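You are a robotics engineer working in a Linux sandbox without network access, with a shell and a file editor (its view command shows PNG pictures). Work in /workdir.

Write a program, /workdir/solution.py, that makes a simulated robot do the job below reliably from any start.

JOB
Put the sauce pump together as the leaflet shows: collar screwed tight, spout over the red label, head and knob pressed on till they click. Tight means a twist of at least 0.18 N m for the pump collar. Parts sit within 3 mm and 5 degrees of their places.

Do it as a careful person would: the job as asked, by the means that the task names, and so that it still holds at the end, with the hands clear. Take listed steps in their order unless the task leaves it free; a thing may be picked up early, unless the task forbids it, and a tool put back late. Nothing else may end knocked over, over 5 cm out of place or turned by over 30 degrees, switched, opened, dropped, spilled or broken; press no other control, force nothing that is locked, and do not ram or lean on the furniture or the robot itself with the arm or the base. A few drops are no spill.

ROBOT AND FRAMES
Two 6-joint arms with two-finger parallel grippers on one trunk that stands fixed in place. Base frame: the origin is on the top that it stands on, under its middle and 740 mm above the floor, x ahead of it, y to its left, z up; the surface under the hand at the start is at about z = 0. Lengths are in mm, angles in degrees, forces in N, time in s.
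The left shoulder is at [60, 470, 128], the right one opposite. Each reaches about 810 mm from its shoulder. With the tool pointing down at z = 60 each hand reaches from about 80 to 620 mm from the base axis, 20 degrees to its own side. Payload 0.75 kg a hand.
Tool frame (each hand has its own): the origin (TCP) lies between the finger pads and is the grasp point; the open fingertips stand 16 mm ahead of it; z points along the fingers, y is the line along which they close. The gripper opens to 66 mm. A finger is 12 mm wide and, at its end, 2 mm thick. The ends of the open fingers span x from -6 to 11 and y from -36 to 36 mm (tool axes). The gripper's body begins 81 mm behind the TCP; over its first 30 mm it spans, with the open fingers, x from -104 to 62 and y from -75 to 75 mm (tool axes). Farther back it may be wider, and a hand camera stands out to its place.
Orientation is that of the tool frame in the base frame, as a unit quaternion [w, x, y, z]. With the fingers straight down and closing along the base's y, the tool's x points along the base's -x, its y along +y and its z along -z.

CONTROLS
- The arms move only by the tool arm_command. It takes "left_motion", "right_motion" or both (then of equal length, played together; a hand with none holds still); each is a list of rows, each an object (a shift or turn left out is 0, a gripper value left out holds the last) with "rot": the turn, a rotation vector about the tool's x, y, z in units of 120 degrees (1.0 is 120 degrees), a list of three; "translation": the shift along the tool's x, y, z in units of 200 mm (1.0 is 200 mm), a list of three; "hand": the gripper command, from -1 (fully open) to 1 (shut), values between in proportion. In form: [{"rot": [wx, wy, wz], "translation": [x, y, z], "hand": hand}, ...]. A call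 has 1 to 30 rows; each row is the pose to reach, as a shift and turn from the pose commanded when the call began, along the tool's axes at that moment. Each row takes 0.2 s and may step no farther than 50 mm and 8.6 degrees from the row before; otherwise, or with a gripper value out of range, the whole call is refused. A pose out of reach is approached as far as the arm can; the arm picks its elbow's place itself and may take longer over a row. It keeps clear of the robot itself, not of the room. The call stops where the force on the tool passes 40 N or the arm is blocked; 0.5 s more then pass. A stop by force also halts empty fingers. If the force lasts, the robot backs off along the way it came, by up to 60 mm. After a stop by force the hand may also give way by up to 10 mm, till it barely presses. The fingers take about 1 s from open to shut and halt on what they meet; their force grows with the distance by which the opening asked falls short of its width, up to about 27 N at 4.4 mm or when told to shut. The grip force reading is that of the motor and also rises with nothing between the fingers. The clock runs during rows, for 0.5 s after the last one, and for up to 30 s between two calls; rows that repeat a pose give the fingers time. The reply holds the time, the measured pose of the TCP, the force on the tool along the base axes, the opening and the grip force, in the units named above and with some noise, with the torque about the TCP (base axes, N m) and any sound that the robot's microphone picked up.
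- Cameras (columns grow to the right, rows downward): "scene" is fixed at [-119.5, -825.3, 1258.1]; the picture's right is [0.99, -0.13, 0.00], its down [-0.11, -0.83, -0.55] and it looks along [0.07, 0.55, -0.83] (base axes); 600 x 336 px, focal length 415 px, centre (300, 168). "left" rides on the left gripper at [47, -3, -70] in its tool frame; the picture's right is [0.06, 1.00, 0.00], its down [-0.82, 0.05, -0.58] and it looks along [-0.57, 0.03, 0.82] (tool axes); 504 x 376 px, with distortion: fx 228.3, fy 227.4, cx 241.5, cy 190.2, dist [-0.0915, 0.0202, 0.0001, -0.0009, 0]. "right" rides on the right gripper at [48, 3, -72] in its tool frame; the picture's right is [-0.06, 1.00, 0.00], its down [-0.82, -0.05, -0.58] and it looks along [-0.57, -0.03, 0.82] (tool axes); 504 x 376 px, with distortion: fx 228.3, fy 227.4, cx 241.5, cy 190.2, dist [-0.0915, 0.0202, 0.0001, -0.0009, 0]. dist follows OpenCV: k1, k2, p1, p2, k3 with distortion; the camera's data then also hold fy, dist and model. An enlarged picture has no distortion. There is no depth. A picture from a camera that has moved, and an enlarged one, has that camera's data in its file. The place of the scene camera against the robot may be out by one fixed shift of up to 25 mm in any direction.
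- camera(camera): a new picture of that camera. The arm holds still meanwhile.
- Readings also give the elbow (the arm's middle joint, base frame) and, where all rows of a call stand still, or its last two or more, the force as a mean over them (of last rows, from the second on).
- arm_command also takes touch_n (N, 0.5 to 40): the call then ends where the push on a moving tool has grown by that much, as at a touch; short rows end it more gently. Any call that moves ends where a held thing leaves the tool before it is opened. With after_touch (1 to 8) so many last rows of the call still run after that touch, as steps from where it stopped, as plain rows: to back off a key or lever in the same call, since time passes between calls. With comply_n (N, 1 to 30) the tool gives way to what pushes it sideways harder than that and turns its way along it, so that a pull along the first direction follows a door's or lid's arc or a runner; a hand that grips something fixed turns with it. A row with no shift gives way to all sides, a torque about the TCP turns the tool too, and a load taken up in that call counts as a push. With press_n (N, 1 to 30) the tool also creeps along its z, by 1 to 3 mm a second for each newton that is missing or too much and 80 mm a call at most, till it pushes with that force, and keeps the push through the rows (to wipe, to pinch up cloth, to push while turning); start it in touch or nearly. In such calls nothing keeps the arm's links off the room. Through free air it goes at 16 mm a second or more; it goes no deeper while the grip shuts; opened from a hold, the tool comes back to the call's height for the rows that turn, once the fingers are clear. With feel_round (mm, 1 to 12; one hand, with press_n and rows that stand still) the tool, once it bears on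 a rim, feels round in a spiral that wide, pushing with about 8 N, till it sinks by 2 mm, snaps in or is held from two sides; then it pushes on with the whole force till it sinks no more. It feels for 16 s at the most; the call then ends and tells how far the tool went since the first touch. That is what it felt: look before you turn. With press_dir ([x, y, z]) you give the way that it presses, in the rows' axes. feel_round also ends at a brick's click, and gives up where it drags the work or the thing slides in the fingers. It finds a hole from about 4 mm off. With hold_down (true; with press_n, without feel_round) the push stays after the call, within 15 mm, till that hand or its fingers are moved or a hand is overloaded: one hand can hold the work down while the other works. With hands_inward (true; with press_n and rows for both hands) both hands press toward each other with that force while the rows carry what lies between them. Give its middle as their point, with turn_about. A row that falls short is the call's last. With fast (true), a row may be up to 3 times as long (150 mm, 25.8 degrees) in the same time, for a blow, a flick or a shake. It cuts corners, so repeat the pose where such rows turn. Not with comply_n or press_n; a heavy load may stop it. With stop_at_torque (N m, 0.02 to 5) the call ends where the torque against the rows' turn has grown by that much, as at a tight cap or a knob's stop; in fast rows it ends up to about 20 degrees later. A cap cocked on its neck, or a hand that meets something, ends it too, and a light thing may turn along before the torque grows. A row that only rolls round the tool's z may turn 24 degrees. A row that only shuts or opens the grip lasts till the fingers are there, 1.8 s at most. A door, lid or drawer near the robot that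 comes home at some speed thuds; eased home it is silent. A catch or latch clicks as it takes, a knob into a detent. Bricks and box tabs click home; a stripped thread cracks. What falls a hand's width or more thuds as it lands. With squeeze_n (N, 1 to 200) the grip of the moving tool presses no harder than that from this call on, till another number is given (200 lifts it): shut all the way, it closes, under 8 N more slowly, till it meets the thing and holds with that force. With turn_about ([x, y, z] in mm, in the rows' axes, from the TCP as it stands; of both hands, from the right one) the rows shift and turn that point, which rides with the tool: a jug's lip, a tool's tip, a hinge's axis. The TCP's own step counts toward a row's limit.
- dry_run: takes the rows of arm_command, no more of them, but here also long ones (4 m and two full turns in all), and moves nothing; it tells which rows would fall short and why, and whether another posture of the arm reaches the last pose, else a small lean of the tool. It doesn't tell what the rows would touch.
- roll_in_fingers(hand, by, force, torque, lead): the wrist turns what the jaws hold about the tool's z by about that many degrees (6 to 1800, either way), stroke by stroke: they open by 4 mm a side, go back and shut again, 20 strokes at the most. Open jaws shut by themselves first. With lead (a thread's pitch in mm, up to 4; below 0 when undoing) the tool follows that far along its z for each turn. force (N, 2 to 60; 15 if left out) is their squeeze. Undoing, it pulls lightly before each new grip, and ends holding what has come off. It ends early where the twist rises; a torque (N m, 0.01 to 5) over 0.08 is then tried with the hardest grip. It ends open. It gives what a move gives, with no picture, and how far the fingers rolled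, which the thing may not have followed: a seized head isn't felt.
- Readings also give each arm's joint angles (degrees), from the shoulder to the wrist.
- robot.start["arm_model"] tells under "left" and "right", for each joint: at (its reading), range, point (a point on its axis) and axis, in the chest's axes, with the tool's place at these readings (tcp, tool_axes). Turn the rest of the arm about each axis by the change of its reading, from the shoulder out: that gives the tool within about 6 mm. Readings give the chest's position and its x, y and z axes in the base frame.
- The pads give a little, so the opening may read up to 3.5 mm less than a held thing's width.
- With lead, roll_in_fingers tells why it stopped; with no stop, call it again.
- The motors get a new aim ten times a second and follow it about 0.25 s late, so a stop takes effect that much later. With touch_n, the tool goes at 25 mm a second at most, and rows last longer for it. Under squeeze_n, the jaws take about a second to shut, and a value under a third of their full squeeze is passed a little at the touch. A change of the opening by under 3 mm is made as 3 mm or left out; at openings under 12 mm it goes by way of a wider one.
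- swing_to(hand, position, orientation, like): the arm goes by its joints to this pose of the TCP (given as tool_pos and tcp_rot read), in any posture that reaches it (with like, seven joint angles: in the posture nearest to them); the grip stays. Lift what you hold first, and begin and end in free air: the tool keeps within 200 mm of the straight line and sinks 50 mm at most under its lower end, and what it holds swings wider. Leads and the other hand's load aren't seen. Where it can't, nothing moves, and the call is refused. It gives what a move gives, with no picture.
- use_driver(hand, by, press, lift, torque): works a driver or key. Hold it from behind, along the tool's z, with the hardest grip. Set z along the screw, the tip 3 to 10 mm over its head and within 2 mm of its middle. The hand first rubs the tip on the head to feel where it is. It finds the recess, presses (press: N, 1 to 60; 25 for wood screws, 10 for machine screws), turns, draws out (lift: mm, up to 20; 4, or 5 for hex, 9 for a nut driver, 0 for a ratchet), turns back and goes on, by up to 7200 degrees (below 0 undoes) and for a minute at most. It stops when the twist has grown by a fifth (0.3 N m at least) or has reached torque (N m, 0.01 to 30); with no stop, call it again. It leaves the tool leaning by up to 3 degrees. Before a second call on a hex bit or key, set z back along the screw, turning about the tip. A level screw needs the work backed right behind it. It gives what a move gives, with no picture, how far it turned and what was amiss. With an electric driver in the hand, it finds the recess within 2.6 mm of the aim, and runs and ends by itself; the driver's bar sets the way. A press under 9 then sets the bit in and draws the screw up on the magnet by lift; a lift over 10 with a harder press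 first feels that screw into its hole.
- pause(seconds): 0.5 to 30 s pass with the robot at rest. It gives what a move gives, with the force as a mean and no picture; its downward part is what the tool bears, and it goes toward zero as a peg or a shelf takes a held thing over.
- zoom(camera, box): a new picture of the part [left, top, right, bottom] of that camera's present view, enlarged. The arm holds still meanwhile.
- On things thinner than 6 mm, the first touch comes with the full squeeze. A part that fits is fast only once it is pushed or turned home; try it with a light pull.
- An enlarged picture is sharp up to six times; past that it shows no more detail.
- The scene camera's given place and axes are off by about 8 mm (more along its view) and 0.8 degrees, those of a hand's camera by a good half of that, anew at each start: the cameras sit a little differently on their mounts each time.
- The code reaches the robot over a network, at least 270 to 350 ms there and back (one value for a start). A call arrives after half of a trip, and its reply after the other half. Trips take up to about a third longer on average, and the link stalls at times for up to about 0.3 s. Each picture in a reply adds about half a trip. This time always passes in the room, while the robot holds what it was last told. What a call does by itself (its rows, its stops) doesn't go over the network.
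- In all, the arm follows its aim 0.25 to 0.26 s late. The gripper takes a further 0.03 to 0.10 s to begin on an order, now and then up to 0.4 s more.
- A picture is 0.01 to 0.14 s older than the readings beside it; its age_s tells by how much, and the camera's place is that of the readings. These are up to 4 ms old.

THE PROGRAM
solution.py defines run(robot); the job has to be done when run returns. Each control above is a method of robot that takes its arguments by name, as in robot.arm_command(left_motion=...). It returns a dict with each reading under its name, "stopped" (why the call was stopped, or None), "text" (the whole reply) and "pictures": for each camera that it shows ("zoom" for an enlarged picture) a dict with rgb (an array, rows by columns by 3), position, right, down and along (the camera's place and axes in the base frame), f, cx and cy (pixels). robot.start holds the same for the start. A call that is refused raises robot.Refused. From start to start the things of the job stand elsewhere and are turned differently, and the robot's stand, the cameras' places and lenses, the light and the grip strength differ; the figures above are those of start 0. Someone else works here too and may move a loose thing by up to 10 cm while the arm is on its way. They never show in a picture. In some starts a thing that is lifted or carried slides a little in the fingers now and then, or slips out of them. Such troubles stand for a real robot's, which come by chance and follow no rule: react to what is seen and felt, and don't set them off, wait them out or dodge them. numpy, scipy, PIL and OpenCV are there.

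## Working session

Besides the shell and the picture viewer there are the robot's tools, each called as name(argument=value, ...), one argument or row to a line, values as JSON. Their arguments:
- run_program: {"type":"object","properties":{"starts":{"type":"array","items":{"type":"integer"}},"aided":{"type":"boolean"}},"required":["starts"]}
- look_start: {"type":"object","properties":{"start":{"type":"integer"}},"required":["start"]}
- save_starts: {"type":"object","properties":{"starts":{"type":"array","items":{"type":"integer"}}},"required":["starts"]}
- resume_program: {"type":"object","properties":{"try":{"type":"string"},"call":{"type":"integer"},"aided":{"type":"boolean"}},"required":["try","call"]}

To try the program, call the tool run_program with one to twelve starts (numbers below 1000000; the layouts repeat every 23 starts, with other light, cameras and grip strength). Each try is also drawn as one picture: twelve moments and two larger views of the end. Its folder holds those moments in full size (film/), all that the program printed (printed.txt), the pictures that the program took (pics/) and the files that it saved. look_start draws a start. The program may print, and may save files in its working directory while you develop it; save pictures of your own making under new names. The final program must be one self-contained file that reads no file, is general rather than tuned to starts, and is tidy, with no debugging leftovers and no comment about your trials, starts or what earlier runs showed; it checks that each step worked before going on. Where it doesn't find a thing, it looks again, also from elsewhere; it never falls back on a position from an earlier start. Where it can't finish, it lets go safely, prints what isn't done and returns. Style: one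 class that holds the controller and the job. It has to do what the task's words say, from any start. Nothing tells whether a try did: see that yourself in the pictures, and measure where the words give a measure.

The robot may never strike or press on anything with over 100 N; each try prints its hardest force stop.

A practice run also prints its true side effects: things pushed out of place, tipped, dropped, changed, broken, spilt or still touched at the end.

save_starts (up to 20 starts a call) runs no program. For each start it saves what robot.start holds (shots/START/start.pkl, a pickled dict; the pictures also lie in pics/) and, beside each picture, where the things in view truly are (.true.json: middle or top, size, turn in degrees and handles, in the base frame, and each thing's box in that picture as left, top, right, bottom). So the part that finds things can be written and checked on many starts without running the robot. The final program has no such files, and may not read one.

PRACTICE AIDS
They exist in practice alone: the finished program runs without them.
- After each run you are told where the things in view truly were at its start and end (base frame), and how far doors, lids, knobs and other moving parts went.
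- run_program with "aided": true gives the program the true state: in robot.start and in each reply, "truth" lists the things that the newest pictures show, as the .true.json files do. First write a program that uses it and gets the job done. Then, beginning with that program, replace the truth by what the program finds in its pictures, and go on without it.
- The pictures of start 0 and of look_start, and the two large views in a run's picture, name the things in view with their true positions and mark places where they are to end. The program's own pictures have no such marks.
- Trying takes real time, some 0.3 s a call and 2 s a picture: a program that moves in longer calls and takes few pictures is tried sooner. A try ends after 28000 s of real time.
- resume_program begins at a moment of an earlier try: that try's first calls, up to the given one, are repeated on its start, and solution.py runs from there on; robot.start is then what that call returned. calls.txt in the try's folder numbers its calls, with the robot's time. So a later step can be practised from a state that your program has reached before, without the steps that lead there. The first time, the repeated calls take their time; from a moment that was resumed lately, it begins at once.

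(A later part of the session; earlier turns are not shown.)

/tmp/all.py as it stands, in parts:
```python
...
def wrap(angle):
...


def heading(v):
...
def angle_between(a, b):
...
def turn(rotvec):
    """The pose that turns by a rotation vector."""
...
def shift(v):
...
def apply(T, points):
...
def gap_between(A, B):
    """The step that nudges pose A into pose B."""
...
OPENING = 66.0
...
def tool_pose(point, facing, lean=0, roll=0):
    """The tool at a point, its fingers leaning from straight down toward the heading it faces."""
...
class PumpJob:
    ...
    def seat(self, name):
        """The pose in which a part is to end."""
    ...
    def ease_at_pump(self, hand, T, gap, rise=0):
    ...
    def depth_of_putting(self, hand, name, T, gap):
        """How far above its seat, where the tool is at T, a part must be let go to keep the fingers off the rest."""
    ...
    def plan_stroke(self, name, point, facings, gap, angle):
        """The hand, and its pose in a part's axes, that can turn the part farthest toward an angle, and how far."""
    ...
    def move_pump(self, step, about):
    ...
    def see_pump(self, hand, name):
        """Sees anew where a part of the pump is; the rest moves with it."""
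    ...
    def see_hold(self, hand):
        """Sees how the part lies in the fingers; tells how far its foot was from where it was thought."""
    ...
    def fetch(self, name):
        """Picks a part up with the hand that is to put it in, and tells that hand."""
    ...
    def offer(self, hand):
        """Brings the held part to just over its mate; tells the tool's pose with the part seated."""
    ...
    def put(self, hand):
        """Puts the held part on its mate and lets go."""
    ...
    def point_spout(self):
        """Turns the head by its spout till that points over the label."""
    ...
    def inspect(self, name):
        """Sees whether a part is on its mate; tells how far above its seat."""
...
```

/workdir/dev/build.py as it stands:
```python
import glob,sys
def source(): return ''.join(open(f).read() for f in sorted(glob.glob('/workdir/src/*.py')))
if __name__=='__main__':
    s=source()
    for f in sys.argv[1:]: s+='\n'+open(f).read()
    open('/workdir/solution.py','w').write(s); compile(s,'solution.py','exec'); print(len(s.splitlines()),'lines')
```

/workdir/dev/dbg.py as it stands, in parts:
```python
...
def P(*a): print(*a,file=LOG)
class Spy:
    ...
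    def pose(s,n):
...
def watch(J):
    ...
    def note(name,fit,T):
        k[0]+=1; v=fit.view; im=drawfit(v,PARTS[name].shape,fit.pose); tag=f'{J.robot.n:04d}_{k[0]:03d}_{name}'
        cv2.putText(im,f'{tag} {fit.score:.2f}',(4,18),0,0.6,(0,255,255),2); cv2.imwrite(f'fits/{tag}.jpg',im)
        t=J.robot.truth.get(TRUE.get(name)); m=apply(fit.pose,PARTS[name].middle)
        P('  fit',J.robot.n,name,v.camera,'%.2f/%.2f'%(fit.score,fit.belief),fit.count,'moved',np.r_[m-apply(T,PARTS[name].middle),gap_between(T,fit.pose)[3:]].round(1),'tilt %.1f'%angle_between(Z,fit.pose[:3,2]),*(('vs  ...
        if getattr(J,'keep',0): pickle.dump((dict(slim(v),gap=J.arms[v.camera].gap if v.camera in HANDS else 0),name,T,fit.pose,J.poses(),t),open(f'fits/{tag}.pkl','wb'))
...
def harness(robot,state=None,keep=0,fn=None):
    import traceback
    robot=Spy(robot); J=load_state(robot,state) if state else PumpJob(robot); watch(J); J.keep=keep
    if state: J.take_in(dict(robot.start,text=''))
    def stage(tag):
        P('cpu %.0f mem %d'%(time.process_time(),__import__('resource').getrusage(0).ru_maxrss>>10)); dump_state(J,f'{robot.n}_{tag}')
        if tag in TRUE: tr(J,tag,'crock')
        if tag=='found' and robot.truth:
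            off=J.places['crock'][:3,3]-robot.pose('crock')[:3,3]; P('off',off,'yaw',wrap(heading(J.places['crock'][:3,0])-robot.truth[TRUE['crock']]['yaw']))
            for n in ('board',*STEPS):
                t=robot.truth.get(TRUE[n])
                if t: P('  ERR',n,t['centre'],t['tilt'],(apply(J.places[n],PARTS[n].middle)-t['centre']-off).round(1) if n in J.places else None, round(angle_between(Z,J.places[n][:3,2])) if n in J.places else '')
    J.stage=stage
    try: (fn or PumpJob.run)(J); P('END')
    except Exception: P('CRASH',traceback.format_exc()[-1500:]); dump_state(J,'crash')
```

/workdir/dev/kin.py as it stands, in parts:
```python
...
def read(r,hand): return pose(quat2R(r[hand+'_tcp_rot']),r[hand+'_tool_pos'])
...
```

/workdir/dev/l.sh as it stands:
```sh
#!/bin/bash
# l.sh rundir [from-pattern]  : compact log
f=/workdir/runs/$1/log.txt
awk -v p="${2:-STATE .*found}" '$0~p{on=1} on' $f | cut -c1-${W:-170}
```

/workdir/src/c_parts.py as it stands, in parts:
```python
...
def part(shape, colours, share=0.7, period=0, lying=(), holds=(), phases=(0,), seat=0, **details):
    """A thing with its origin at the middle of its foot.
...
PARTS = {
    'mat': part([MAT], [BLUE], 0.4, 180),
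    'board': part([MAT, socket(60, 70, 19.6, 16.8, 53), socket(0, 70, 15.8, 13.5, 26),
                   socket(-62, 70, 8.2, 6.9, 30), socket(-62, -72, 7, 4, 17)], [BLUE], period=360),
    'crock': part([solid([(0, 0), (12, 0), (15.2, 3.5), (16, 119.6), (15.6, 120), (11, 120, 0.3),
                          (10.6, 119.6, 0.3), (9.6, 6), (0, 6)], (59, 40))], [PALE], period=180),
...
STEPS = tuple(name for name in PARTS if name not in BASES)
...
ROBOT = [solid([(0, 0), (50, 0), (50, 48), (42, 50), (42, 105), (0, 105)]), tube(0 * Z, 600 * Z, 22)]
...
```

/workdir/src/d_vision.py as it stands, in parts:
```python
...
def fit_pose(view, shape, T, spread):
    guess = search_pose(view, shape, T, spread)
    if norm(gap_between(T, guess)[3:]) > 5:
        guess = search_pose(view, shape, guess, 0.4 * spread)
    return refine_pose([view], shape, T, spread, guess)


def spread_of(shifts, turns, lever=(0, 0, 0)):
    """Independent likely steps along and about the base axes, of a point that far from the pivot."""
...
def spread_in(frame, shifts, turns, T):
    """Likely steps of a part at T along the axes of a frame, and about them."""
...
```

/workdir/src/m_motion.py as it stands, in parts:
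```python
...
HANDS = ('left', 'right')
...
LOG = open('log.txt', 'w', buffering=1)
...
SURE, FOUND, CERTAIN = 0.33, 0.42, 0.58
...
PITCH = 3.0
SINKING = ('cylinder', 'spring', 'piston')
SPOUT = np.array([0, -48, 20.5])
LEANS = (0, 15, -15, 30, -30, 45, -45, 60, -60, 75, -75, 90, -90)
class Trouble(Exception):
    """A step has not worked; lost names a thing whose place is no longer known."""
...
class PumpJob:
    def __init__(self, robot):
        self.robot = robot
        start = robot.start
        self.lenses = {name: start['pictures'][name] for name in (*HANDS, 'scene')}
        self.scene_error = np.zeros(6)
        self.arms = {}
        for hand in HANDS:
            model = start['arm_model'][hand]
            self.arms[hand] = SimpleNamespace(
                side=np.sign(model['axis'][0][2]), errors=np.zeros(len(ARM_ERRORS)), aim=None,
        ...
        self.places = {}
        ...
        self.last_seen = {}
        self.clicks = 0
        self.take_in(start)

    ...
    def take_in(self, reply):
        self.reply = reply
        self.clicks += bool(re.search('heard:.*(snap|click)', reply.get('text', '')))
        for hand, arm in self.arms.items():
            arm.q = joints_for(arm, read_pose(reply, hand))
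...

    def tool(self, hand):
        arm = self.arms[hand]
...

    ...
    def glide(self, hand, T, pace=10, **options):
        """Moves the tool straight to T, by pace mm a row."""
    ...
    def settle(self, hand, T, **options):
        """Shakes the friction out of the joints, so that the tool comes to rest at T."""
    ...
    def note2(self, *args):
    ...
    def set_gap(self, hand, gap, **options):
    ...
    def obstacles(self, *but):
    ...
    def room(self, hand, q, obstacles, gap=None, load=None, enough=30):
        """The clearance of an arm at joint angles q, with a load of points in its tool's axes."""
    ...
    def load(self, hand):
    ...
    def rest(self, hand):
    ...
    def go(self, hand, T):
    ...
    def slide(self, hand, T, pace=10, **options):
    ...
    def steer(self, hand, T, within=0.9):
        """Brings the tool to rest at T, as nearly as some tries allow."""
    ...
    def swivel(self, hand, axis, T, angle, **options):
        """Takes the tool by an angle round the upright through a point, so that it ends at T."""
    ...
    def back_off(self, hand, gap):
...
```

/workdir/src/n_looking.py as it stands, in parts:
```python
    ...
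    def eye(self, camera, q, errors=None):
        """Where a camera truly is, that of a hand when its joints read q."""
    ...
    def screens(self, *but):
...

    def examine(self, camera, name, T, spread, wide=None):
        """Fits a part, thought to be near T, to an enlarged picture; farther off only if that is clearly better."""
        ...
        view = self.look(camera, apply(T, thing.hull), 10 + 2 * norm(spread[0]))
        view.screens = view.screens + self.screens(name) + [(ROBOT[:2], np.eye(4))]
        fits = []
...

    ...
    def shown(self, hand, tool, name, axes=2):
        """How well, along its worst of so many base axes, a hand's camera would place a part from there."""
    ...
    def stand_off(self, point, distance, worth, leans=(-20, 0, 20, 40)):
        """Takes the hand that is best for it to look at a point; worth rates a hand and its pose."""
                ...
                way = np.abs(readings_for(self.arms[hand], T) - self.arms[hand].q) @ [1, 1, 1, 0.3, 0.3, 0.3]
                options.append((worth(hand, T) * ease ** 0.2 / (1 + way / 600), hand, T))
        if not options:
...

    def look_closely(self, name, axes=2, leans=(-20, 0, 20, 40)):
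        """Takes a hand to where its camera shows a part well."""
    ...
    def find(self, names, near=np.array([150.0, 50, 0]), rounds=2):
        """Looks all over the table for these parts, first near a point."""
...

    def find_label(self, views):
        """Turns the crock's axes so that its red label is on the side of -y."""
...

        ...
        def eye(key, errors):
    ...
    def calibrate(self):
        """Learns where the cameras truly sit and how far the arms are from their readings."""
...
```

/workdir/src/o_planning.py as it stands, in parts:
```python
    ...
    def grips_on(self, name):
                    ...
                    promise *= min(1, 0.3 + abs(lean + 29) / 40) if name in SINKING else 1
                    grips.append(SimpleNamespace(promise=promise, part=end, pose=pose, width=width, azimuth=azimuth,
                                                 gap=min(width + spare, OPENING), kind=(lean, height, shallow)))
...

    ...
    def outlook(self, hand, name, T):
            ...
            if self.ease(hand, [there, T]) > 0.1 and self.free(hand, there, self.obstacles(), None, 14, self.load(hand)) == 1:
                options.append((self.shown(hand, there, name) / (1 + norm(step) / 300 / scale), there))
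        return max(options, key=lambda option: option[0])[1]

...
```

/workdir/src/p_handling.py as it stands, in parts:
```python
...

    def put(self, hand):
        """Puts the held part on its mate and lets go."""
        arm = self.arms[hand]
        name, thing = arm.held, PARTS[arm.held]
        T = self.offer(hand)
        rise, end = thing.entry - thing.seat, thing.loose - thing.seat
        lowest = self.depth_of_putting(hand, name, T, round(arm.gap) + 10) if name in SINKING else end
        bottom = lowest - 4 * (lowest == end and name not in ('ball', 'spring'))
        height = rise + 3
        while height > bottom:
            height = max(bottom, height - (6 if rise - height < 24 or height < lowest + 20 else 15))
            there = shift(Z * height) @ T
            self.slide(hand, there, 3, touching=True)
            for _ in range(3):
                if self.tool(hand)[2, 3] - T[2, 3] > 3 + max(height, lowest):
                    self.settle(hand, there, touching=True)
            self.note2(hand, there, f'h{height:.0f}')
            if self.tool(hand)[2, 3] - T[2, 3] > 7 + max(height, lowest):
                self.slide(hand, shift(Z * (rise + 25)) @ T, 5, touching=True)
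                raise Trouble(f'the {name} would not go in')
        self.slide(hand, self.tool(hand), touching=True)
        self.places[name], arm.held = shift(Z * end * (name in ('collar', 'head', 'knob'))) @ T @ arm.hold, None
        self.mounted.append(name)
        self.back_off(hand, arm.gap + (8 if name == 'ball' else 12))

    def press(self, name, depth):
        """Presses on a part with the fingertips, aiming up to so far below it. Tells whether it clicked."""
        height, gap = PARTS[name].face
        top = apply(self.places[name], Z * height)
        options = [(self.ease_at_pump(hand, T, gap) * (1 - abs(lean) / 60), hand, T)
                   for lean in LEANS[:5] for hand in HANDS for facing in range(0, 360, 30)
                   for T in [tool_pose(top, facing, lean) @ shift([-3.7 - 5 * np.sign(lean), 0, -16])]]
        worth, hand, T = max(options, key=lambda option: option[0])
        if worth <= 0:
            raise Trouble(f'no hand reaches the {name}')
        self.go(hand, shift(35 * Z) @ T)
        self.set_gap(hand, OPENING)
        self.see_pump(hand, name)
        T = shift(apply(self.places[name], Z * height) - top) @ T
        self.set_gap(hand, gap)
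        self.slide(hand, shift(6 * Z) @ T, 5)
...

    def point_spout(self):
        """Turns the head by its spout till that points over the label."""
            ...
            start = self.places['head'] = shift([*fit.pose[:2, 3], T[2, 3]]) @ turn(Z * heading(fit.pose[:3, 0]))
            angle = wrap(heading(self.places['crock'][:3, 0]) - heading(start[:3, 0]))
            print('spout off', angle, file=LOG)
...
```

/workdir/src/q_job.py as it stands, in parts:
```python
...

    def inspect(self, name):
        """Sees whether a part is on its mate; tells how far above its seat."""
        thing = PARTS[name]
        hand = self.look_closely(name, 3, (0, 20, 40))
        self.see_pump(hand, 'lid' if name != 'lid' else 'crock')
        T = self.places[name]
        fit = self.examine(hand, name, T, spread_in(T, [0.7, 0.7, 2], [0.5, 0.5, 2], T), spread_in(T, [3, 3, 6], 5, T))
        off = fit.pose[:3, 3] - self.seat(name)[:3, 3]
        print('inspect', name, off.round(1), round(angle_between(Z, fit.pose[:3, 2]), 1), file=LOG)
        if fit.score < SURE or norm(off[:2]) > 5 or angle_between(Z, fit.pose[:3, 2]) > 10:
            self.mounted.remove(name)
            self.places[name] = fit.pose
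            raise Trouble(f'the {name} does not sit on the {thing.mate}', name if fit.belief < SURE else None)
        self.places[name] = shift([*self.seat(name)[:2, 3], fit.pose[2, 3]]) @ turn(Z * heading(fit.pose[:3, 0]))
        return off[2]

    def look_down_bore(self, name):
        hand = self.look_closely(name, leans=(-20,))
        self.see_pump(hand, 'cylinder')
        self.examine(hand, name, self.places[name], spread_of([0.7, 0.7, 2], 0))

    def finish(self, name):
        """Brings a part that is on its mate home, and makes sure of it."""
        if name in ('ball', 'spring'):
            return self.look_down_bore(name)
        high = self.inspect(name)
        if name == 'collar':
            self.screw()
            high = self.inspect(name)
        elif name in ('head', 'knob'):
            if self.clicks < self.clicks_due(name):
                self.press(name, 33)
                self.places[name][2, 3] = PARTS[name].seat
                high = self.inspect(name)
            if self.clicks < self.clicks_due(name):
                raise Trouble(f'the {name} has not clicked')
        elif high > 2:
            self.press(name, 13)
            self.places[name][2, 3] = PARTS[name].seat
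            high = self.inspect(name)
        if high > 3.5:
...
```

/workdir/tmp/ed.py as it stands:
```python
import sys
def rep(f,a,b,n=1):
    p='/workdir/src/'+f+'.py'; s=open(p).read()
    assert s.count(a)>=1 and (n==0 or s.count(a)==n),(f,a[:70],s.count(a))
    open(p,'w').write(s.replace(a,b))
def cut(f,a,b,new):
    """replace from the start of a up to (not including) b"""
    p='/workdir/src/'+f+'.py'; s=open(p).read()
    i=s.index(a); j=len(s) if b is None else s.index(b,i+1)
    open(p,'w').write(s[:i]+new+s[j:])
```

View /workdir/tmp/m1.png

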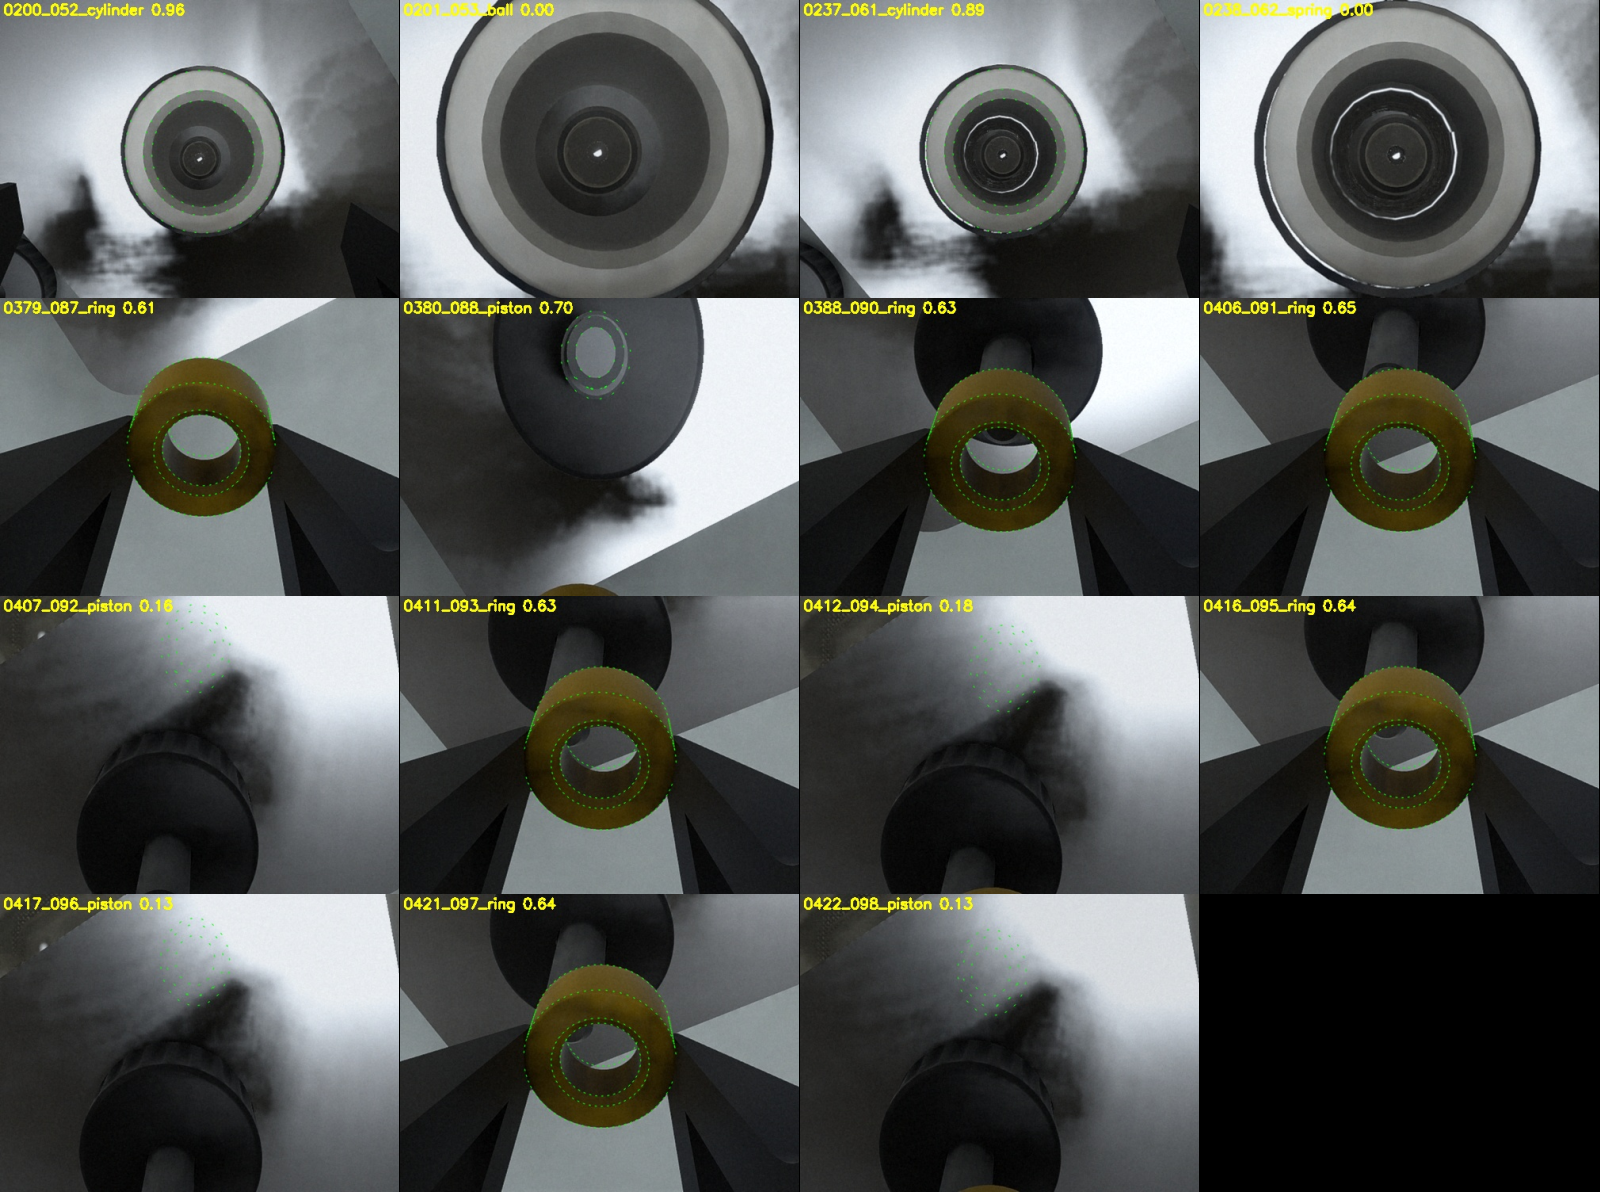

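```bash
cd /workdir; cat > tmp/p1.py <<'E'
exec(open('/workdir/tmp/ed.py').read())
rep('d_vision',"    if norm(gap_between(T, guess)[3:]) > 5:","    if norm(gap_between(T, guess)) > 6:")
rep('m_motion',"        self.clicks = 0\n","        self.clicked = set()\n        self.step, self.failures = None, 0\n        self.rng = np.random.default_rng(0)\n")
rep('m_motion',"""        self.clicks += bool(re.search('heard:.*(snap|click)', reply.get('text', '')))
""","""        if re.search('heard:.*(snap|click)', reply.get('text', '')):
            self.clicked.add(self.step)
""")
rep('m_motion',"    def tool(self, hand):",'''    def whim(self):
        """A factor that varies the choice among options the more, the more often the step has failed."""
        return np.exp(self.rng.normal() * 0.12 * min(self.failures, 4))

    def tool(self, hand):''')
rep('n_looking',"worth(hand, T) * ease ** 0.2 / (1 + way / 600), hand, T","worth(hand, T) * ease ** 0.2 / (1 + way / 600) * self.whim(), hand, T")
rep('o_planning',"self.shown(hand, there, name) / (1 + norm(step) / 300 / scale), there","self.shown(hand, there, name) / (1 + norm(step) / 300 / scale) * self.whim(), there")
rep('o_planning',"grips.append(SimpleNamespace(promise=promise,","grips.append(SimpleNamespace(promise=promise * self.whim() ** 0.5,")
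rep('n_looking',"view.screens = view.screens + self.screens(name) + [(ROBOT[:2], np.eye(4))]","view.screens = view.screens + self.screens(name, *ignoring) + [(ROBOT[:2], np.eye(4))]")
rep('n_looking',"def examine(self, camera, name, T, spread, wide=None):","def examine(self, camera, name, T, spread, wide=None, ignoring=()):")
rep('n_looking',"    def find_label(",'''    def find_pump(self):
        """Looks for the crock, and all that is on it, round where it stood."""
        for hand in HANDS:
            self.rest(hand)
        name = 'lid' if self.mounted else 'crock'
        T = self.places[name]
        fit = max((self.examine('scene', name, shift(step) @ T, spread_of([20, 20, 0.5], [0.3, 0.3, 8]), ignoring=self.mounted)
                   for step in itertools.product((0, -65, 65), (0, -65, 65), [0])), key=lambda fit: fit.score)
        if fit.score > FOUND and norm(gap_between(T, fit.pose)) > 5:
            self.move_pump(gap_between(T, fit.pose) * [1, 1, 0, 0, 0, 1], T[:3, 3])

    def find_label(''')
cut('p_handling','    def put(','    def point_spout','''    def put(self, hand):
        """Puts the held part on its mate and lets go. One that sticks part way is left there, never pulled."""
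        arm = self.arms[hand]
        name, thing = arm.held, PARTS[arm.held]
        T = self.offer(hand)
        rise, end = thing.entry - thing.seat, thing.loose - thing.seat
        lowest = self.depth_of_putting(hand, name, T, round(arm.gap) + 10) if name in SINKING else end
        bottom = lowest - 4 * (lowest == end and name not in INSIDE)

        def stands():
            return (self.tool(hand) @ arm.hold)[2, 3] - thing.seat

        height = rise + 3
        while height > bottom:
            height = max(bottom, height - (6 if rise - height < 24 or height < lowest + 20 else 15))
            there = shift(Z * height) @ T
            self.glide(hand, there, 3, touching=True)
            for _ in range(3):
                if stands() > 3 + max(height, lowest):
                    self.settle(hand, there, touching=True)
            self.note2(hand, there, f'h{height:.0f}')
            if stands() > 7 + max(height, lowest):
                break
        self.slide(hand, self.tool(hand), touching=True)
        self.see_hold(hand)
        if stands() > max(rise - 3, lowest + 3):
            self.slide(hand, shift(Z * (rise + 25)) @ T, 5)
            raise Trouble(f'the {name} would not go in')
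        self.places[name], arm.held = shift(Z * stands()) @ self.seat(name) @ turn(Z * self.spin_of(T @ arm.hold)), None
        self.mounted.append(name)
        self.back_off(hand, arm.gap + (8 if name == 'ball' else 12))

    def spin_of(self, T):
        """How far an upright part at T is turned from the crock."""
        return wrap(heading(T[:3, 0]) - heading(self.places['crock'][:3, 0]))

    def press(self, name, beyond):
        """Presses a part down with the fingertips, till it clicks or they are aimed so far beyond it."""
        height, gap = PARTS[name].face
        top = apply(self.places[name], Z * height)
        options = [(self.ease_at_pump(hand, T, gap) * (1 - abs(lean) / 60) * self.whim(), hand, T)
                   for lean in LEANS[:5] for hand in HANDS for facing in range(0, 360, 30)
                   for T in [tool_pose(top, facing, lean) @ shift([-3.7 - 5 * np.sign(lean), 0, -16])]]
        worth, hand, T = max(options, key=lambda option: option[0])
        if worth <= 0:
            raise Trouble(f'no hand reaches the {name}')
        self.go(hand, shift(35 * Z) @ T)
        self.set_gap(hand, OPENING)
        self.see_pump(hand, name)
        aim = T = shift(apply(self.places[name], Z * height) - top) @ T
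        home = T[2, 3] + PARTS[name].seat - self.places[name][2, 3]
        self.set_gap(hand, gap)
        self.slide(hand, shift(6 * Z) @ T, 5)
        self.steer(hand, shift(6 * Z) @ T, 1.2)
        self.clicked.discard(name)
        while name not in self.clicked and home - 4 < self.tool(hand)[2, 3] < aim[2, 3] + beyond:
            aim = shift(-3 * Z) @ aim
            moved = self.glide(hand, aim, 3, touching=True)
            self.note2(hand, aim, f'press {aim[2, 3] - home:.0f}')
            if not moved:
                break
        self.places[name][2, 3] = PARTS[name].seat + max(0, self.tool(hand)[2, 3] - home)
        self.slide(hand, shift(30 * Z) @ T, 5, touching=True)

    def screw(self):
        """Screws the collar down, stroke by stroke, till it is tight."""
        hand, grip, stroke = self.plan_stroke('collar', 16 * Z, [0], OPENING, -360)
        print('screw', hand, stroke, angle_between(-Z, grip[:3, 2]), file=LOG)
        self.go(hand, shift(35 * Z) @ self.places['collar'] @ grip)
        self.set_gap(hand, OPENING)
        self.see_pump(hand, 'collar')
        start = self.places['collar']
        self.slide(hand, start @ grip, 5)
        count = int(-stroke / 50) + 1
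        for turned in np.arange(0, 1500, -stroke):
            self.steer(hand, start @ grip, 1.2)
            self.set_gap(hand, 0)
            for angle in np.linspace(0, stroke, count + 1)[1:]:
                T = start @ shift(Z * (angle * PITCH / 360 - 3)) @ turn(Z * angle) @ grip
                free = self.swivel(hand, start[:3, 3], T, stroke / count, touching=True, stop_at_torque=0.25)
                self.note2(hand, T, f'a{angle:.0f} {turned - angle:.0f}')
                if not free:
                    break
            twist = 0 if free else -self.reply[hand + '_wrist_torque'][2]
            angle = wrap(heading(self.tool(hand)[:3, 1]) - heading((start @ grip)[:3, 1]) - angle) + angle
            start[2, 3] = max(start[2, 3] + angle * PITCH / 360, PARTS['collar'].seat)
            if twist > TIGHT:
                return self.back_off(hand, OPENING)
            self.set_gap(hand, OPENING)
            self.swivel(hand, start[:3, 3], start @ grip, -angle)
        self.back_off(hand, OPENING)
        raise Trouble('the collar does not come tight')

''')
rep('p_handling',"angle = wrap(heading(self.places['crock'][:3, 0]) - heading(start[:3, 0]))","angle = -self.spin_of(start)")
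rep('m_motion',"SINKING = (","TIGHT = 0.36\nINSIDE = ('ball', 'spring')\nCLICKING = ('head', 'knob')\nSINKING = (")
cut('q_job','    def inspect(',None,'''    def inspect(self, name):
        """Sees whether a part, which may have slid down since, is on its mate; tells how far above its seat."""
        thing = PARTS[name]
        hand = self.look_closely(name, 3, (0, 20, 40))
        self.see_pump(hand, 'lid' if name != 'lid' else 'crock')
        fall = max(0, self.places[name][2, 3] - thing.loose)
        fit = max((self.examine(hand, name, T, spread_in(T, [0.7, 0.7, 2.5], [0.5, 0.5, 2], T), spread_in(T, [3, 3, 6], 5, T))
                   for drop in np.linspace(fall, 0, int(fall / 7 + 1.5)) for T in [shift(-drop * Z) @ self.places[name]]),
                  key=lambda fit: fit.score)
        off = fit.pose[:3, 3] - self.seat(name)[:3, 3]
        print('inspect', name, off.round(1), round(angle_between(Z, fit.pose[:3, 2]), 1), file=LOG)
        if fit.score < SURE:
            raise Trouble(f'the {name} is not to be seen on the {thing.mate}', name if self.failures else None)
        if norm(off[:2]) > 5 or angle_between(Z, fit.pose[:3, 2]) > 10:
            self.mounted.remove(name)
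            self.places[name] = fit.pose
            raise Trouble(f'the {name} does not sit on the {thing.mate}')
        self.places[name] = shift(Z * off[2]) @ self.seat(name) @ turn(Z * self.spin_of(fit.pose))
        return off[2]

    def look_down_bore(self, name):
        """Makes sure that a part is in the cylinder: it shows there, or else nowhere else."""
        mouth = self.seat('cylinder')[:3, 3] + Z * PARTS['cylinder'].face[0]
        hand = self.stand_off(mouth, 130, lambda hand, T: 1, [-20])
        self.places[name] = self.seat(name)
        if hand:
            self.see_pump(hand, 'cylinder')
            if self.examine(hand, name, self.places[name], spread_of([0.5, 0.5, 2], 0), ignoring=['lid']).score > -0.25:
                return
        del self.places[name]
        self.find([name], mouth, rounds=1)
        if name in self.places:
            self.mounted.remove(name)
            raise Trouble(f'the {name} has fallen beside the cylinder')
        self.places[name] = self.seat(name)

    def finish(self, name):
        """Brings a part that is on its mate home, and makes sure of it."""
        if name in INSIDE:
            return self.look_down_bore(name)
        high = self.inspect(name)
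        if name == 'collar':
            self.screw()
            high = self.inspect(name)
        elif high > 1.5 or name in CLICKING and name not in self.clicked:
            self.press(name, 30 if name in CLICKING else 12)
            high = self.inspect(name)
        if high > 3:
            raise Trouble(f'the {name} is not home')
        if name in CLICKING and name not in self.clicked and self.failures < 2:
            raise Trouble(f'the {name} has not clicked')
        self.places[name][2, 3] = PARTS[name].seat
        if name in CLICKING:
            self.point_spout()

    def fit_in(self, name):
        """Does what is left to do for one part."""
        if name not in self.mounted:
            holders = [hand for hand, arm in self.arms.items() if arm.held == name]
            if not holders and name not in self.places:
                self.find([name], self.last_seen.get(name, self.places['crock'][:3, 3]))
                if name not in self.places:
                    raise Trouble(f'the {name} is nowhere to be seen')
            self.put(holders[0] if holders else self.fetch(name))
        self.finish(name)

    def recover(self, trouble):
        """Brings the hands clear and what is known up to date after a step has gone wrong."""
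        for hand, arm in self.arms.items():
            self.set_gap(hand, 0 if arm.held else min(arm.gap + 10, OPENING))
            if arm.held and arm.gap < 4:
                self.last_seen[arm.held], arm.held = self.tool(hand)[:3, 3], None
                self.set_gap(hand, OPENING)
            if self.room(hand, arm.q, self.obstacles(), load=self.load(hand)) < 10:
                self.glide(hand, shift(30 * Z) @ self.tool(hand) if arm.held else self.tool(hand) @ shift(-30 * Z))
        if trouble.lost == 'crock':
            self.find_pump()
        elif trouble.lost:
            self.last_seen[trouble.lost] = self.places.pop(trouble.lost)[:3, 3]
            self.mounted = [name for name in self.mounted if name != trouble.lost]

    def run(self):
        if not self.places:
            self.find_label(self.calibrate())
            self.find(STEPS, rounds=1)
            self.stage('found')
        for name in STEPS[STEPS.index(self.step) if self.step else 0:]:
            self.step = name
            for self.failures in range(6):
                try:
                    self.fit_in(name)
                    self.step = STEPS[(STEPS.index(name) + 1) % 9]
                    self.stage(name)
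                    break
                except Trouble as trouble:
                    print('TROUBLE', trouble, file=LOG)
                    self.stage('trouble')
                    self.recover(trouble)
            else:
                print('Not done:', ', '.join(STEPS[STEPS.index(name):]))
                break
        for hand in HANDS:
            self.rest(hand)
''')
E
python3 tmp/p1.py
cat > tmp/xb.py <<'E'
def run(robot):
    def fn(J):
        J.clicked=set(); J.step='ring'; J.failures=0; J.rng=np.random.default_rng(0); P(J.robot.truth['pump collar']); J.run()
    harness(robot,state='/workdir/runs/023_start6/state_367_collar.pkl',keep=1,fn=fn)
E
python3 - <<'E'
p='/workdir/dev/dbg.py'; s=open(p).read()
s=s.replace("if state: J.take_in(dict(robot.start,text=''))","if state: J.step=getattr(J,'step',None); J.take_in(dict(robot.start,text='')) if 'left_tool_pos' in robot.start else 0")
open(p,'w').write(s)
E
python3 dev/build.py dev/dbg.py tmp/xb.py; ls runs/023_start6/*.pkl
```

```text
1892 lines
runs/023_start6/state_118_lid.pkl
runs/023_start6/state_173_cylinder.pkl
runs/023_start6/state_201_ball.pkl
runs/023_start6/state_238_spring.pkl
runs/023_start6/state_274_piston.pkl
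runs/023_start6/state_367_collar.pkl
runs/023_start6/state_402_trouble.pkl
runs/023_start6/state_407_trouble.pkl
runs/023_start6/state_412_trouble.pkl
runs/023_start6/state_417_trouble.pkl
runs/023_start6/state_422_trouble.pkl
runs/023_start6/state_86_found.pkl
```

resume_program(
  try="023_start6",
  call=367,
  aided=true,
)

```text
start 6: the program ran to its end; ended at 1308 s after 172 calls; force stops 0; side effects: none; picture: runs/024_start6/film.png
truly, at the start (base frame, mm): sauce crock middle [150.0, 52.0, 60.0], turned 41.0 degrees; crock lid middle [-129.0, -205.0, 23.0], turned 53.0 degrees; pump cylinder middle [117.0, 360.0, 64.0], turned -116.0 degrees; valve ball middle [330.0, 155.0, 16.0], turned 140.0 degrees; pump spring middle [340.0, 46.0, 31.0], turned -175.0 degrees; pump piston middle [387.0, 284.0, 51.0], turned 111.0 degrees; portion ring middle [267.0, 182.0, 15.0], turned 45.0 degrees; pump collar middle [223.0, -51.0, 13.0], turned -101.0 degrees; spout head middle [372.0, 233.0, 28.0], turned 45.0 degrees; pump knob middle [-103.0, -340.0, 17.0], turned -35.0 degrees; blue peg board middle [311.0, 226.0, 27.0], turned 45.0 degrees; glass cloth middle [432.0, 489.0, 24.0], its own corners [[409.0, 392.0, 13.0], [349.0, 513.0, 1.0], [442.0, 507.0, 58.0], [584.0, 455.0, 2.0]], 25% lying open
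truly, at the end (base frame, mm): sauce crock middle [150.0, 51.0, 60.0], turned 38.0 degrees; crock lid middle [150.0, 51.0, 127.0], turned -142.0 degrees; valve ball middle [149.0, 51.0, 42.0], turned 59.0 degrees; pump spring middle [150.0, 50.0, 90.0], turned 110.0 degrees; pump piston middle [150.0, 51.0, 158.0], turned 24.0 degrees; portion ring middle [150.0, 51.0, 162.0], turned -36.0 degrees; pump collar middle [150.0, 51.0, 142.0], turned -103.0 degrees; spout head middle [168.0, 27.0, 208.0], turned 37.0 degrees; pump knob middle [150.0, 51.0, 228.0], turned 136.0 degrees; glass cloth middle [432.0, 489.0, 24.0], its own corners [[409.0, 392.0, 13.0], [349.0, 513.0, 1.0], [442.0, 507.0, 58.0], [584.0, 455.0, 2.0]], 25% lying open; blue peg board middle [311.0, 226.0, 27.0], turned 45.0 degrees
```

```bash
cd /workdir; W=400 dev/l.sh 024_start6 "." | head -1;  dev/l.sh 024_start6 "." | grep -v "^  TRUE crock\|^  ERR\|^STATE\|^cpu" | sed 's/ vs truth/ vT/; s/ tilt / t/; s/  */ /g' | cut -c1-140 | tail -n +8
```

```text
{'name': 'pump collar', 'centre': [150.0, 51.0, 142.0], 'size': [54.0, 54.0, 26.0], 'yaw': -103.0, 'tilt': 0, 'foot_top_z': [129.0, 155.0]}
 fit 382 ring left 0.63/0.63 299 moved [-0.1 0.8 -4. 0.5 0.3 0. ] t0.4 vT [-0.3 -1.3 -0.3] 1
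 fit 383 piston left 0.72/0.72 60 moved [-0.6 -0.6 0.2 -0. 0. -0. ] t0.1 vT [-0. -0.8 0.2] 0
 fit 385 ring left 0.66/0.66 313 moved [-0. 0.1 0.1 -0.2 -0. 0. ] t0.2 vT [ 0. -0.9 -0. ] 0
 fit 387 ring left 0.64/0.64 313 moved [ 0. 0. 0. -0.1 -0. -0. ] t0.3 vT [-0.1 -0.9 -0.5] 1
 st h43 388 lag [ 0.4 0.7 1.2 0.1 -0.1 0.1] F [0.7, -2.2, 1.0] M [0.03, -0.08, -0.01] gap 26.3 []
 st h37 389 lag [ 0.4 1.6 -1.1 0.5 -0.1 0.1] F [0.8, 3.2, -2.8] M [-0.04, 0.05, -0.08] gap 26.3 []
 st h31 390 lag [ 0.2 -0.3 0.7 -0.1 -0.3 -0. ] F [1.9, -7.9, 1.7] M [0.07, 0.06, -0.05] gap 26.3 []
 st h25 391 lag [ 0.8 0.8 0.6 0.2 -0.3 -0. ] F [0.1, 1.2, -2.6] M [-0.04, 0.1, -0.04] gap 26.3 []
 st h19 395 lag [ 0.5 -0.4 5.4 -0.6 -0.3 0.3] F [1.1, -5.5, 5.8] M [0.15, -0.06, -0.01] gap 26.3 []
 st h13 399 lag [ 0.6 -0.1 5.4 -0.5 -0.2 0. ] F [0.8, -2.7, 2.4] M [0.03, -0.06, 0.02] gap 26.3 []
 st h7 400 lag [ 0.3 0.5 -0.7 0.3 -0. -0. ] F [-0.1, 0.3, -2.9] M [-0.14, 0.02, -0.04] gap 26.3 []
 st h1 401 lag [ 0.5 0.5 0.7 0.1 -0.1 0. ] F [-1.0, 0.1, -1.6] M [-0.14, 0.03, -0.04] gap 26.3 []
 st h-4 402 lag [ 0.5 -0.3 4.2 -0.2 -0.2 0. ] F [1.6, -6.0, 4.8] M [0.15, 0.01, 0.05] gap 26.3 []
 fit 404 ring left 0.58/0.58 219 moved [-0. 0. 0.3 0. 0.1 0. ] t0.3 vT [ 0.1 -0.7 0.5] 1
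 fit 409 lid left 0.83/0.83 169 moved [ 0.5 0.5 1. -0.1 0. -0.1] t0.1 vT [-0.5 -0.3 0.5] 0
 fit 410 ring left 0.72/0.72 235 moved [ 0.2 -0.8 0.2 -0.1 0.1 -0. ] t0.2 vT [-0.3 -1. 0.2] 0
inspect ring [ 0.2 -0.8 0.2] 0.2
 TRUE ring ([150.0, 51.0, 162.0], [155.0, 169.0], -36.0, 0)
grip head left (0, 18, 0) 48 0.9
 fit 413 head left 0.59/0.59 172 moved [-1.3 0.6 0.1 0. 0.1 0.4] t2.0 vT [ 1.8 -0.9 -1.3] 0
 fit 415 head left 0.60/0.60 198 moved [-0.9 -0.4 0.4 0.1 0. -1.6] t1.9 vT [ 0.9 -1.4 -0.9] 0
at grip [-0.8 0.08 0.94 0.13 -0.01 -0.07]
gap 27.0 28 27.1
 fit 422 head left 0.50/0.50 220 moved [-3.6 -3.7 0.1 -0.7 2.1 -8.6] t1.4 vT [ 1.8 -0.3 -1.1] 1
 fit 424 head left 0.49/0.49 188 moved [-0.8 -1.9 1.3 3.6 -2.1 -0.4] t4.1 vT [-1.2 -0.2 0.1] 2
 fit 425 piston left 0.88/0.88 61 moved [-1.3 1. 0.2 -0. -0. 0. ] t0.0 vT [-0.8 0.8 0.2] 0
 fit 427 head left 0.53/0.53 188 moved [ 0.1 -0. 0. 0. 0.2 0.2] t0.3 vT [-1.5 -1.2 1. ] 1
 fit 429 head left 0.54/0.54 188 moved [-0. 0. 0.1 -0. -0. -0. ] t0.1 vT [-1.1 -1.5 0.9] 1
 st h10 430 lag [ 0.1 0.1 0.9 -0.3 0. 0.2] F [-1.3, 2.6, -1.9] M [-0.13, -0.1, 0.04] gap 26.8 []
 st h4 431 lag [-0.3 -0.5 3.9 -0.8 -0.2 0.2] F [2.0, -6.8, 7.8] M [0.13, -0.08, 0.05] gap 26.8 []
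 st h2 432 lag [-0.3 -0.7 5.6 -1. -0. 0.2] F [-0.1, -1.4, 6.5] M [0.03, -0.03, 0.02] gap 26.8 []
 fit 434 head left 0.46/0.46 188 moved [ 0.5 0.5 0.1 -0.4 0. 1.3] t1.4 vT [-1.3 0.1 0.8] 2
 fit 440 lid left 0.87/0.87 71 moved [ 0.7 -1.6 0.5 -0.1 0.1 -0.2] t0.1 vT [-1.1 -0.8 0. ] 0
 fit 441 head left 0.58/0.58 301 moved [-0.9 -1.2 0.4 -2.1 0.4 -0.7] t2.1 vT [-1.3 -2. -1.1] 2
inspect head [-0.7 -1.6 5.2] 2.1
 fit 444 head left 0.55/0.55 230 moved [ 0.9 0.2 1. -1.8 0.7 0.1] t1.9 vT [ 0.2 -0.9 -0.8] 2
 st press 2 448 lag [-0.5 -0.2 6. -0.9 -0.2 -0. ] F [-1.0, 6.2, -2.0] M [-0.12, -0.14, 0.06] gap 16.6 []
 st press -1 449 lag [-0.2 -1.2 8.7 -1.3 -0.2 -0.1] F [1.3, -7.0, 10.8] M [0.18, 0.02, 0.01] gap 16.6 []
 st press -4 450 lag [-0.2 -1. 11.3 -1.6 -0.3 -0.1] F [0.9, -4.5, 9.5] M [0.14, -0.01, 0.07] gap 16.6 []
 st press -7 451 lag [-0.3 -0.7 14. -1.9 -0.3 -0.1] F [1.4, -2.9, 11.9] M [0.03, 0.01, -0.01] gap 16.6 []
 st press -10 452 lag [-0.4 -0.5 16.6 -2.3 -0.4 0.1] F [-1.2, 3.4, 10.5] M [-0.1, 0.01, 0.02] gap 16.6 []
 st press -13 453 lag [-0.5 -0.7 19.3 -2.5 -0.6 -0.1] F [1.2, -3.2, 18.6] M [0.26, 0.08, -0.01] gap 16.6 []
 st press -16 454 lag [-0.1 -0.2 18.7 -2.8 -0.4 -0.1] F [-1.6, 4.1, 12.5] M [-0.09, 0.07, -0.03] gap 16.6 ['heard: snap']
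 fit 458 lid left 0.86/0.86 77 moved [-1. -0.9 0.6 -0. 0.1 0. ] t0.1 vT [-0.9 -0.9 0.1] 0
 fit 459 head left 0.58/0.58 300 moved [-0.9 -0.3 -1.4 -2.7 -0. -0.2] t2.7 vT [-0.5 -2.5 -0.5] 2
inspect head [-0.8 -1.2 0.3] 2.7
 fit 462 lid left 0.84/0.84 112 moved [ 0.7 0.4 0.7 -0.1 0. -0.1] t0.1 vT [-0.2 -0.6 0.2] 0
 fit 463 head left 0.54/0.54 232 moved [-1.3 -0.2 1.1 -1.9 -0.2 -1.5] t1.9 vT [-0.3 -2.2 -0.9] 2
spout off 1.2167363455020848
 TRUE head ([168.0, 28.0, 210.0], [188.0, 231.0], 38.0, 2)
grip knob right (-45, 10, 3.5) 58 0.13
 fit 467 knob right 0.78/0.78 221 moved [ 3.2 0.9 0.2 -0. -0. -0. ] t0.0 vT [-0.3 1.6 0.2] 0
 fit 469 knob right 0.79/0.79 255 moved [-0.7 0. 0.7 -0.1 -0. 0. ] t0.2 vT [-1. 1.7 0.9] 0
at grip [ 0.96 -0.52 -0.23 -0.29 -0.09 -0.45]
gap 36.9 38 27.0
 fit 474 knob right 0.75/0.75 250 moved [-0.3 0.2 0.5 -0.3 -0.2 0.1] t0.8 vT [-1.3 1.9 1.4] 0
 fit 477 knob right 0.83/0.83 250 moved [ 0.1 -0. 0.1 0.1 -0.2 0.1] t0.2 vT [-0.4 -0.4 0.8] 1
 fit 478 head right 0.44/0.44 139 moved [ 0.2 1.1 0. -0. 0. 0.3] t0.0 vT [-0. -1.7 -2. ] 2
 fit 480 knob right 0.81/0.81 250 moved [ 0. -0. 0. -0.1 -0.2 0. ] t0.2 vT [ 1.6 -0.3 1.3] 1
 fit 485 knob right 0.81/0.81 250 moved [-0. 0. 0. -0. -0.1 0. ] t0.1 vT [ 0.4 -1.7 0.3] 1
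 st h7 486 lag [ 0.1 1. 2.8 0.3 -0.1 0. ] F [-1.5, -1.6, -0.9] M [0.05, 0.01, -0.04] gap 36.9 []
 st h1 487 lag [ 0.2 1.5 3. 0.5 -0.2 -0.1] F [3.1, 6.9, 4.5] M [-0.15, 0.02, 0.03] gap 36.9 []
 st h-0 488 lag [ 0. 1.1 4.3 0.5 -0.2 0. ] F [-2.1, -3.4, -0.6] M [0.12, 0.02, -0.02] gap 36.9 []
 fit 490 knob right 0.78/0.78 250 moved [-0. 0. -0.1 0.1 0.1 -0. ] t1.1 vT [ 0.1 -1.4 0.8] 1
TROUBLE the knob would not go in
 fit 495 knob right 0.84/0.84 250 moved [ 0. -0. 0.1 -0. 0.1 -0. ] t0.2 vT [ 0.1 -1.5 0.3] 1
 fit 496 head right 0.41/0.41 144 moved [ 0.6 -1.4 2.2 -0.5 -0.5 2.1] t0.7 vT [ 0.4 -2.2 0.2] 2
 fit 498 knob right 0.82/0.82 250 moved [ 0. -0. 0. -0. -0.1 0. ] t0.3 vT [ 0.8 -1.2 1. ] 1
 fit 501 knob right 0.80/0.80 250 moved [-0. 0. 0. -0.1 -0. -0. ] t0.2 vT [-0.2 -1.1 0.7] 1
 st h7 503 lag [ 1.6 0.7 -0.2 -0. -0.2 0.1] F [1.3, 2.9, -1.1] M [0.12, -0.02, 0.03] gap 36.9 []
 st h1 504 lag [-0.5 0.8 2.4 0.4 -0.1 0.3] F [0.7, 2.1, 0.7] M [0.06, -0.07, -0.09] gap 36.9 []
 st h-0 505 lag [ 0.4 1.2 4.1 0.5 -0.2 0.1] F [1.4, 5.5, 2.4] M [-0.08, -0.03, -0.13] gap 36.9 []
 fit 507 knob right 0.77/0.77 250 moved [-0. 0. -0.1 0.1 0. 0. ] t0.6 vT [ 0. -1.3 0.6] 1
 fit 512 lid right 0.78/0.78 80 moved [ 2.1 -0.2 0.3 0. -0. 0.2] t0.0 vT [ 1.6 -1.6 -0.2] 0
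 fit 513 knob right 0.60/0.60 279 moved [ 0.8 3.4 -2.2 -2. -0.3 -0. ] t2.0 vT [ 1.8 0.4 -1.2] 2
inspect knob [0.9 3.1 1.3] 2.0
 fit 517 knob right 0.79/0.79 184 moved [-0.3 2.8 0.6 -0. 0. 0. ] t0.0 vT [ 0.6 -0.2 -0.6] 2
 st press -2 521 lag [-0. 0.4 5.7 1.1 -0.3 0.1] F [1.6, 11.3, 10.8] M [-0.13, 0.02, 0.07] gap 12.5 []
 st press -5 522 lag [ 0.5 -0.3 8.6 1.1 -0.3 -0. ] F [0.1, 3.4, 6.2] M [-0.03, -0.03, -0.02] gap 12.5 []
 st press -8 523 lag [ 0.8 0.9 11.3 1.9 -0.4 -0.2] F [0.6, 5.9, 10.4] M [0.03, -0.01, 0.02] gap 12.5 []
 st press -11 524 lag [ 0.6 0.5 14.3 2.1 -0.4 0.1] F [0.2, 5.7, 10.8] M [0.08, -0.12, -0.01] gap 12.5 []
 st press -14 525 lag [ 0.4 0.4 17.3 2.5 -0.7 -0.3] F [-0.9, -2.1, 8.7] M [0.15, -0.05, -0.01] gap 12.5 []
 st press -17 526 lag [ 0.9 -0.8 19.3 2.7 -0.6 -0.3] F [-0.2, -7.5, 6.2] M [0.12, -0.04, 0.05] gap 12.5 ['heard: snap']
 fit 531 lid right 0.79/0.79 87 moved [ 0.4 -2.5 0.2 0. 0.1 -0. ] t0.1 vT [ 1.7 -1.4 -0.3] 0
 fit 532 knob right 0.59/0.59 279 moved [ 1.5 2.8 -3.4 0. 0.9 0. ] t0.9 vT [ 2.5 1. -2.2] 1
inspect knob [ 1.3 2.8 -0.7] 0.9
 fit 536 lid right 0.72/0.72 137 moved [-0.8 1.1 0.5 0.1 0. 0.2] t0.1 vT [ 0.9 -0.2 -0. ] 0
 fit 537 head right 0.52/0.00 118 moved [-0.1 0.4 -0.1 -0. 0. 0.1] t0.0 vT [ 0.8 -1.1 -0.1] 1
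spout off 1.0863277868688215
 TRUE knob ([150.0, 51.0, 228.0], [218.0, 237.0], 136.0, 1)
END
```

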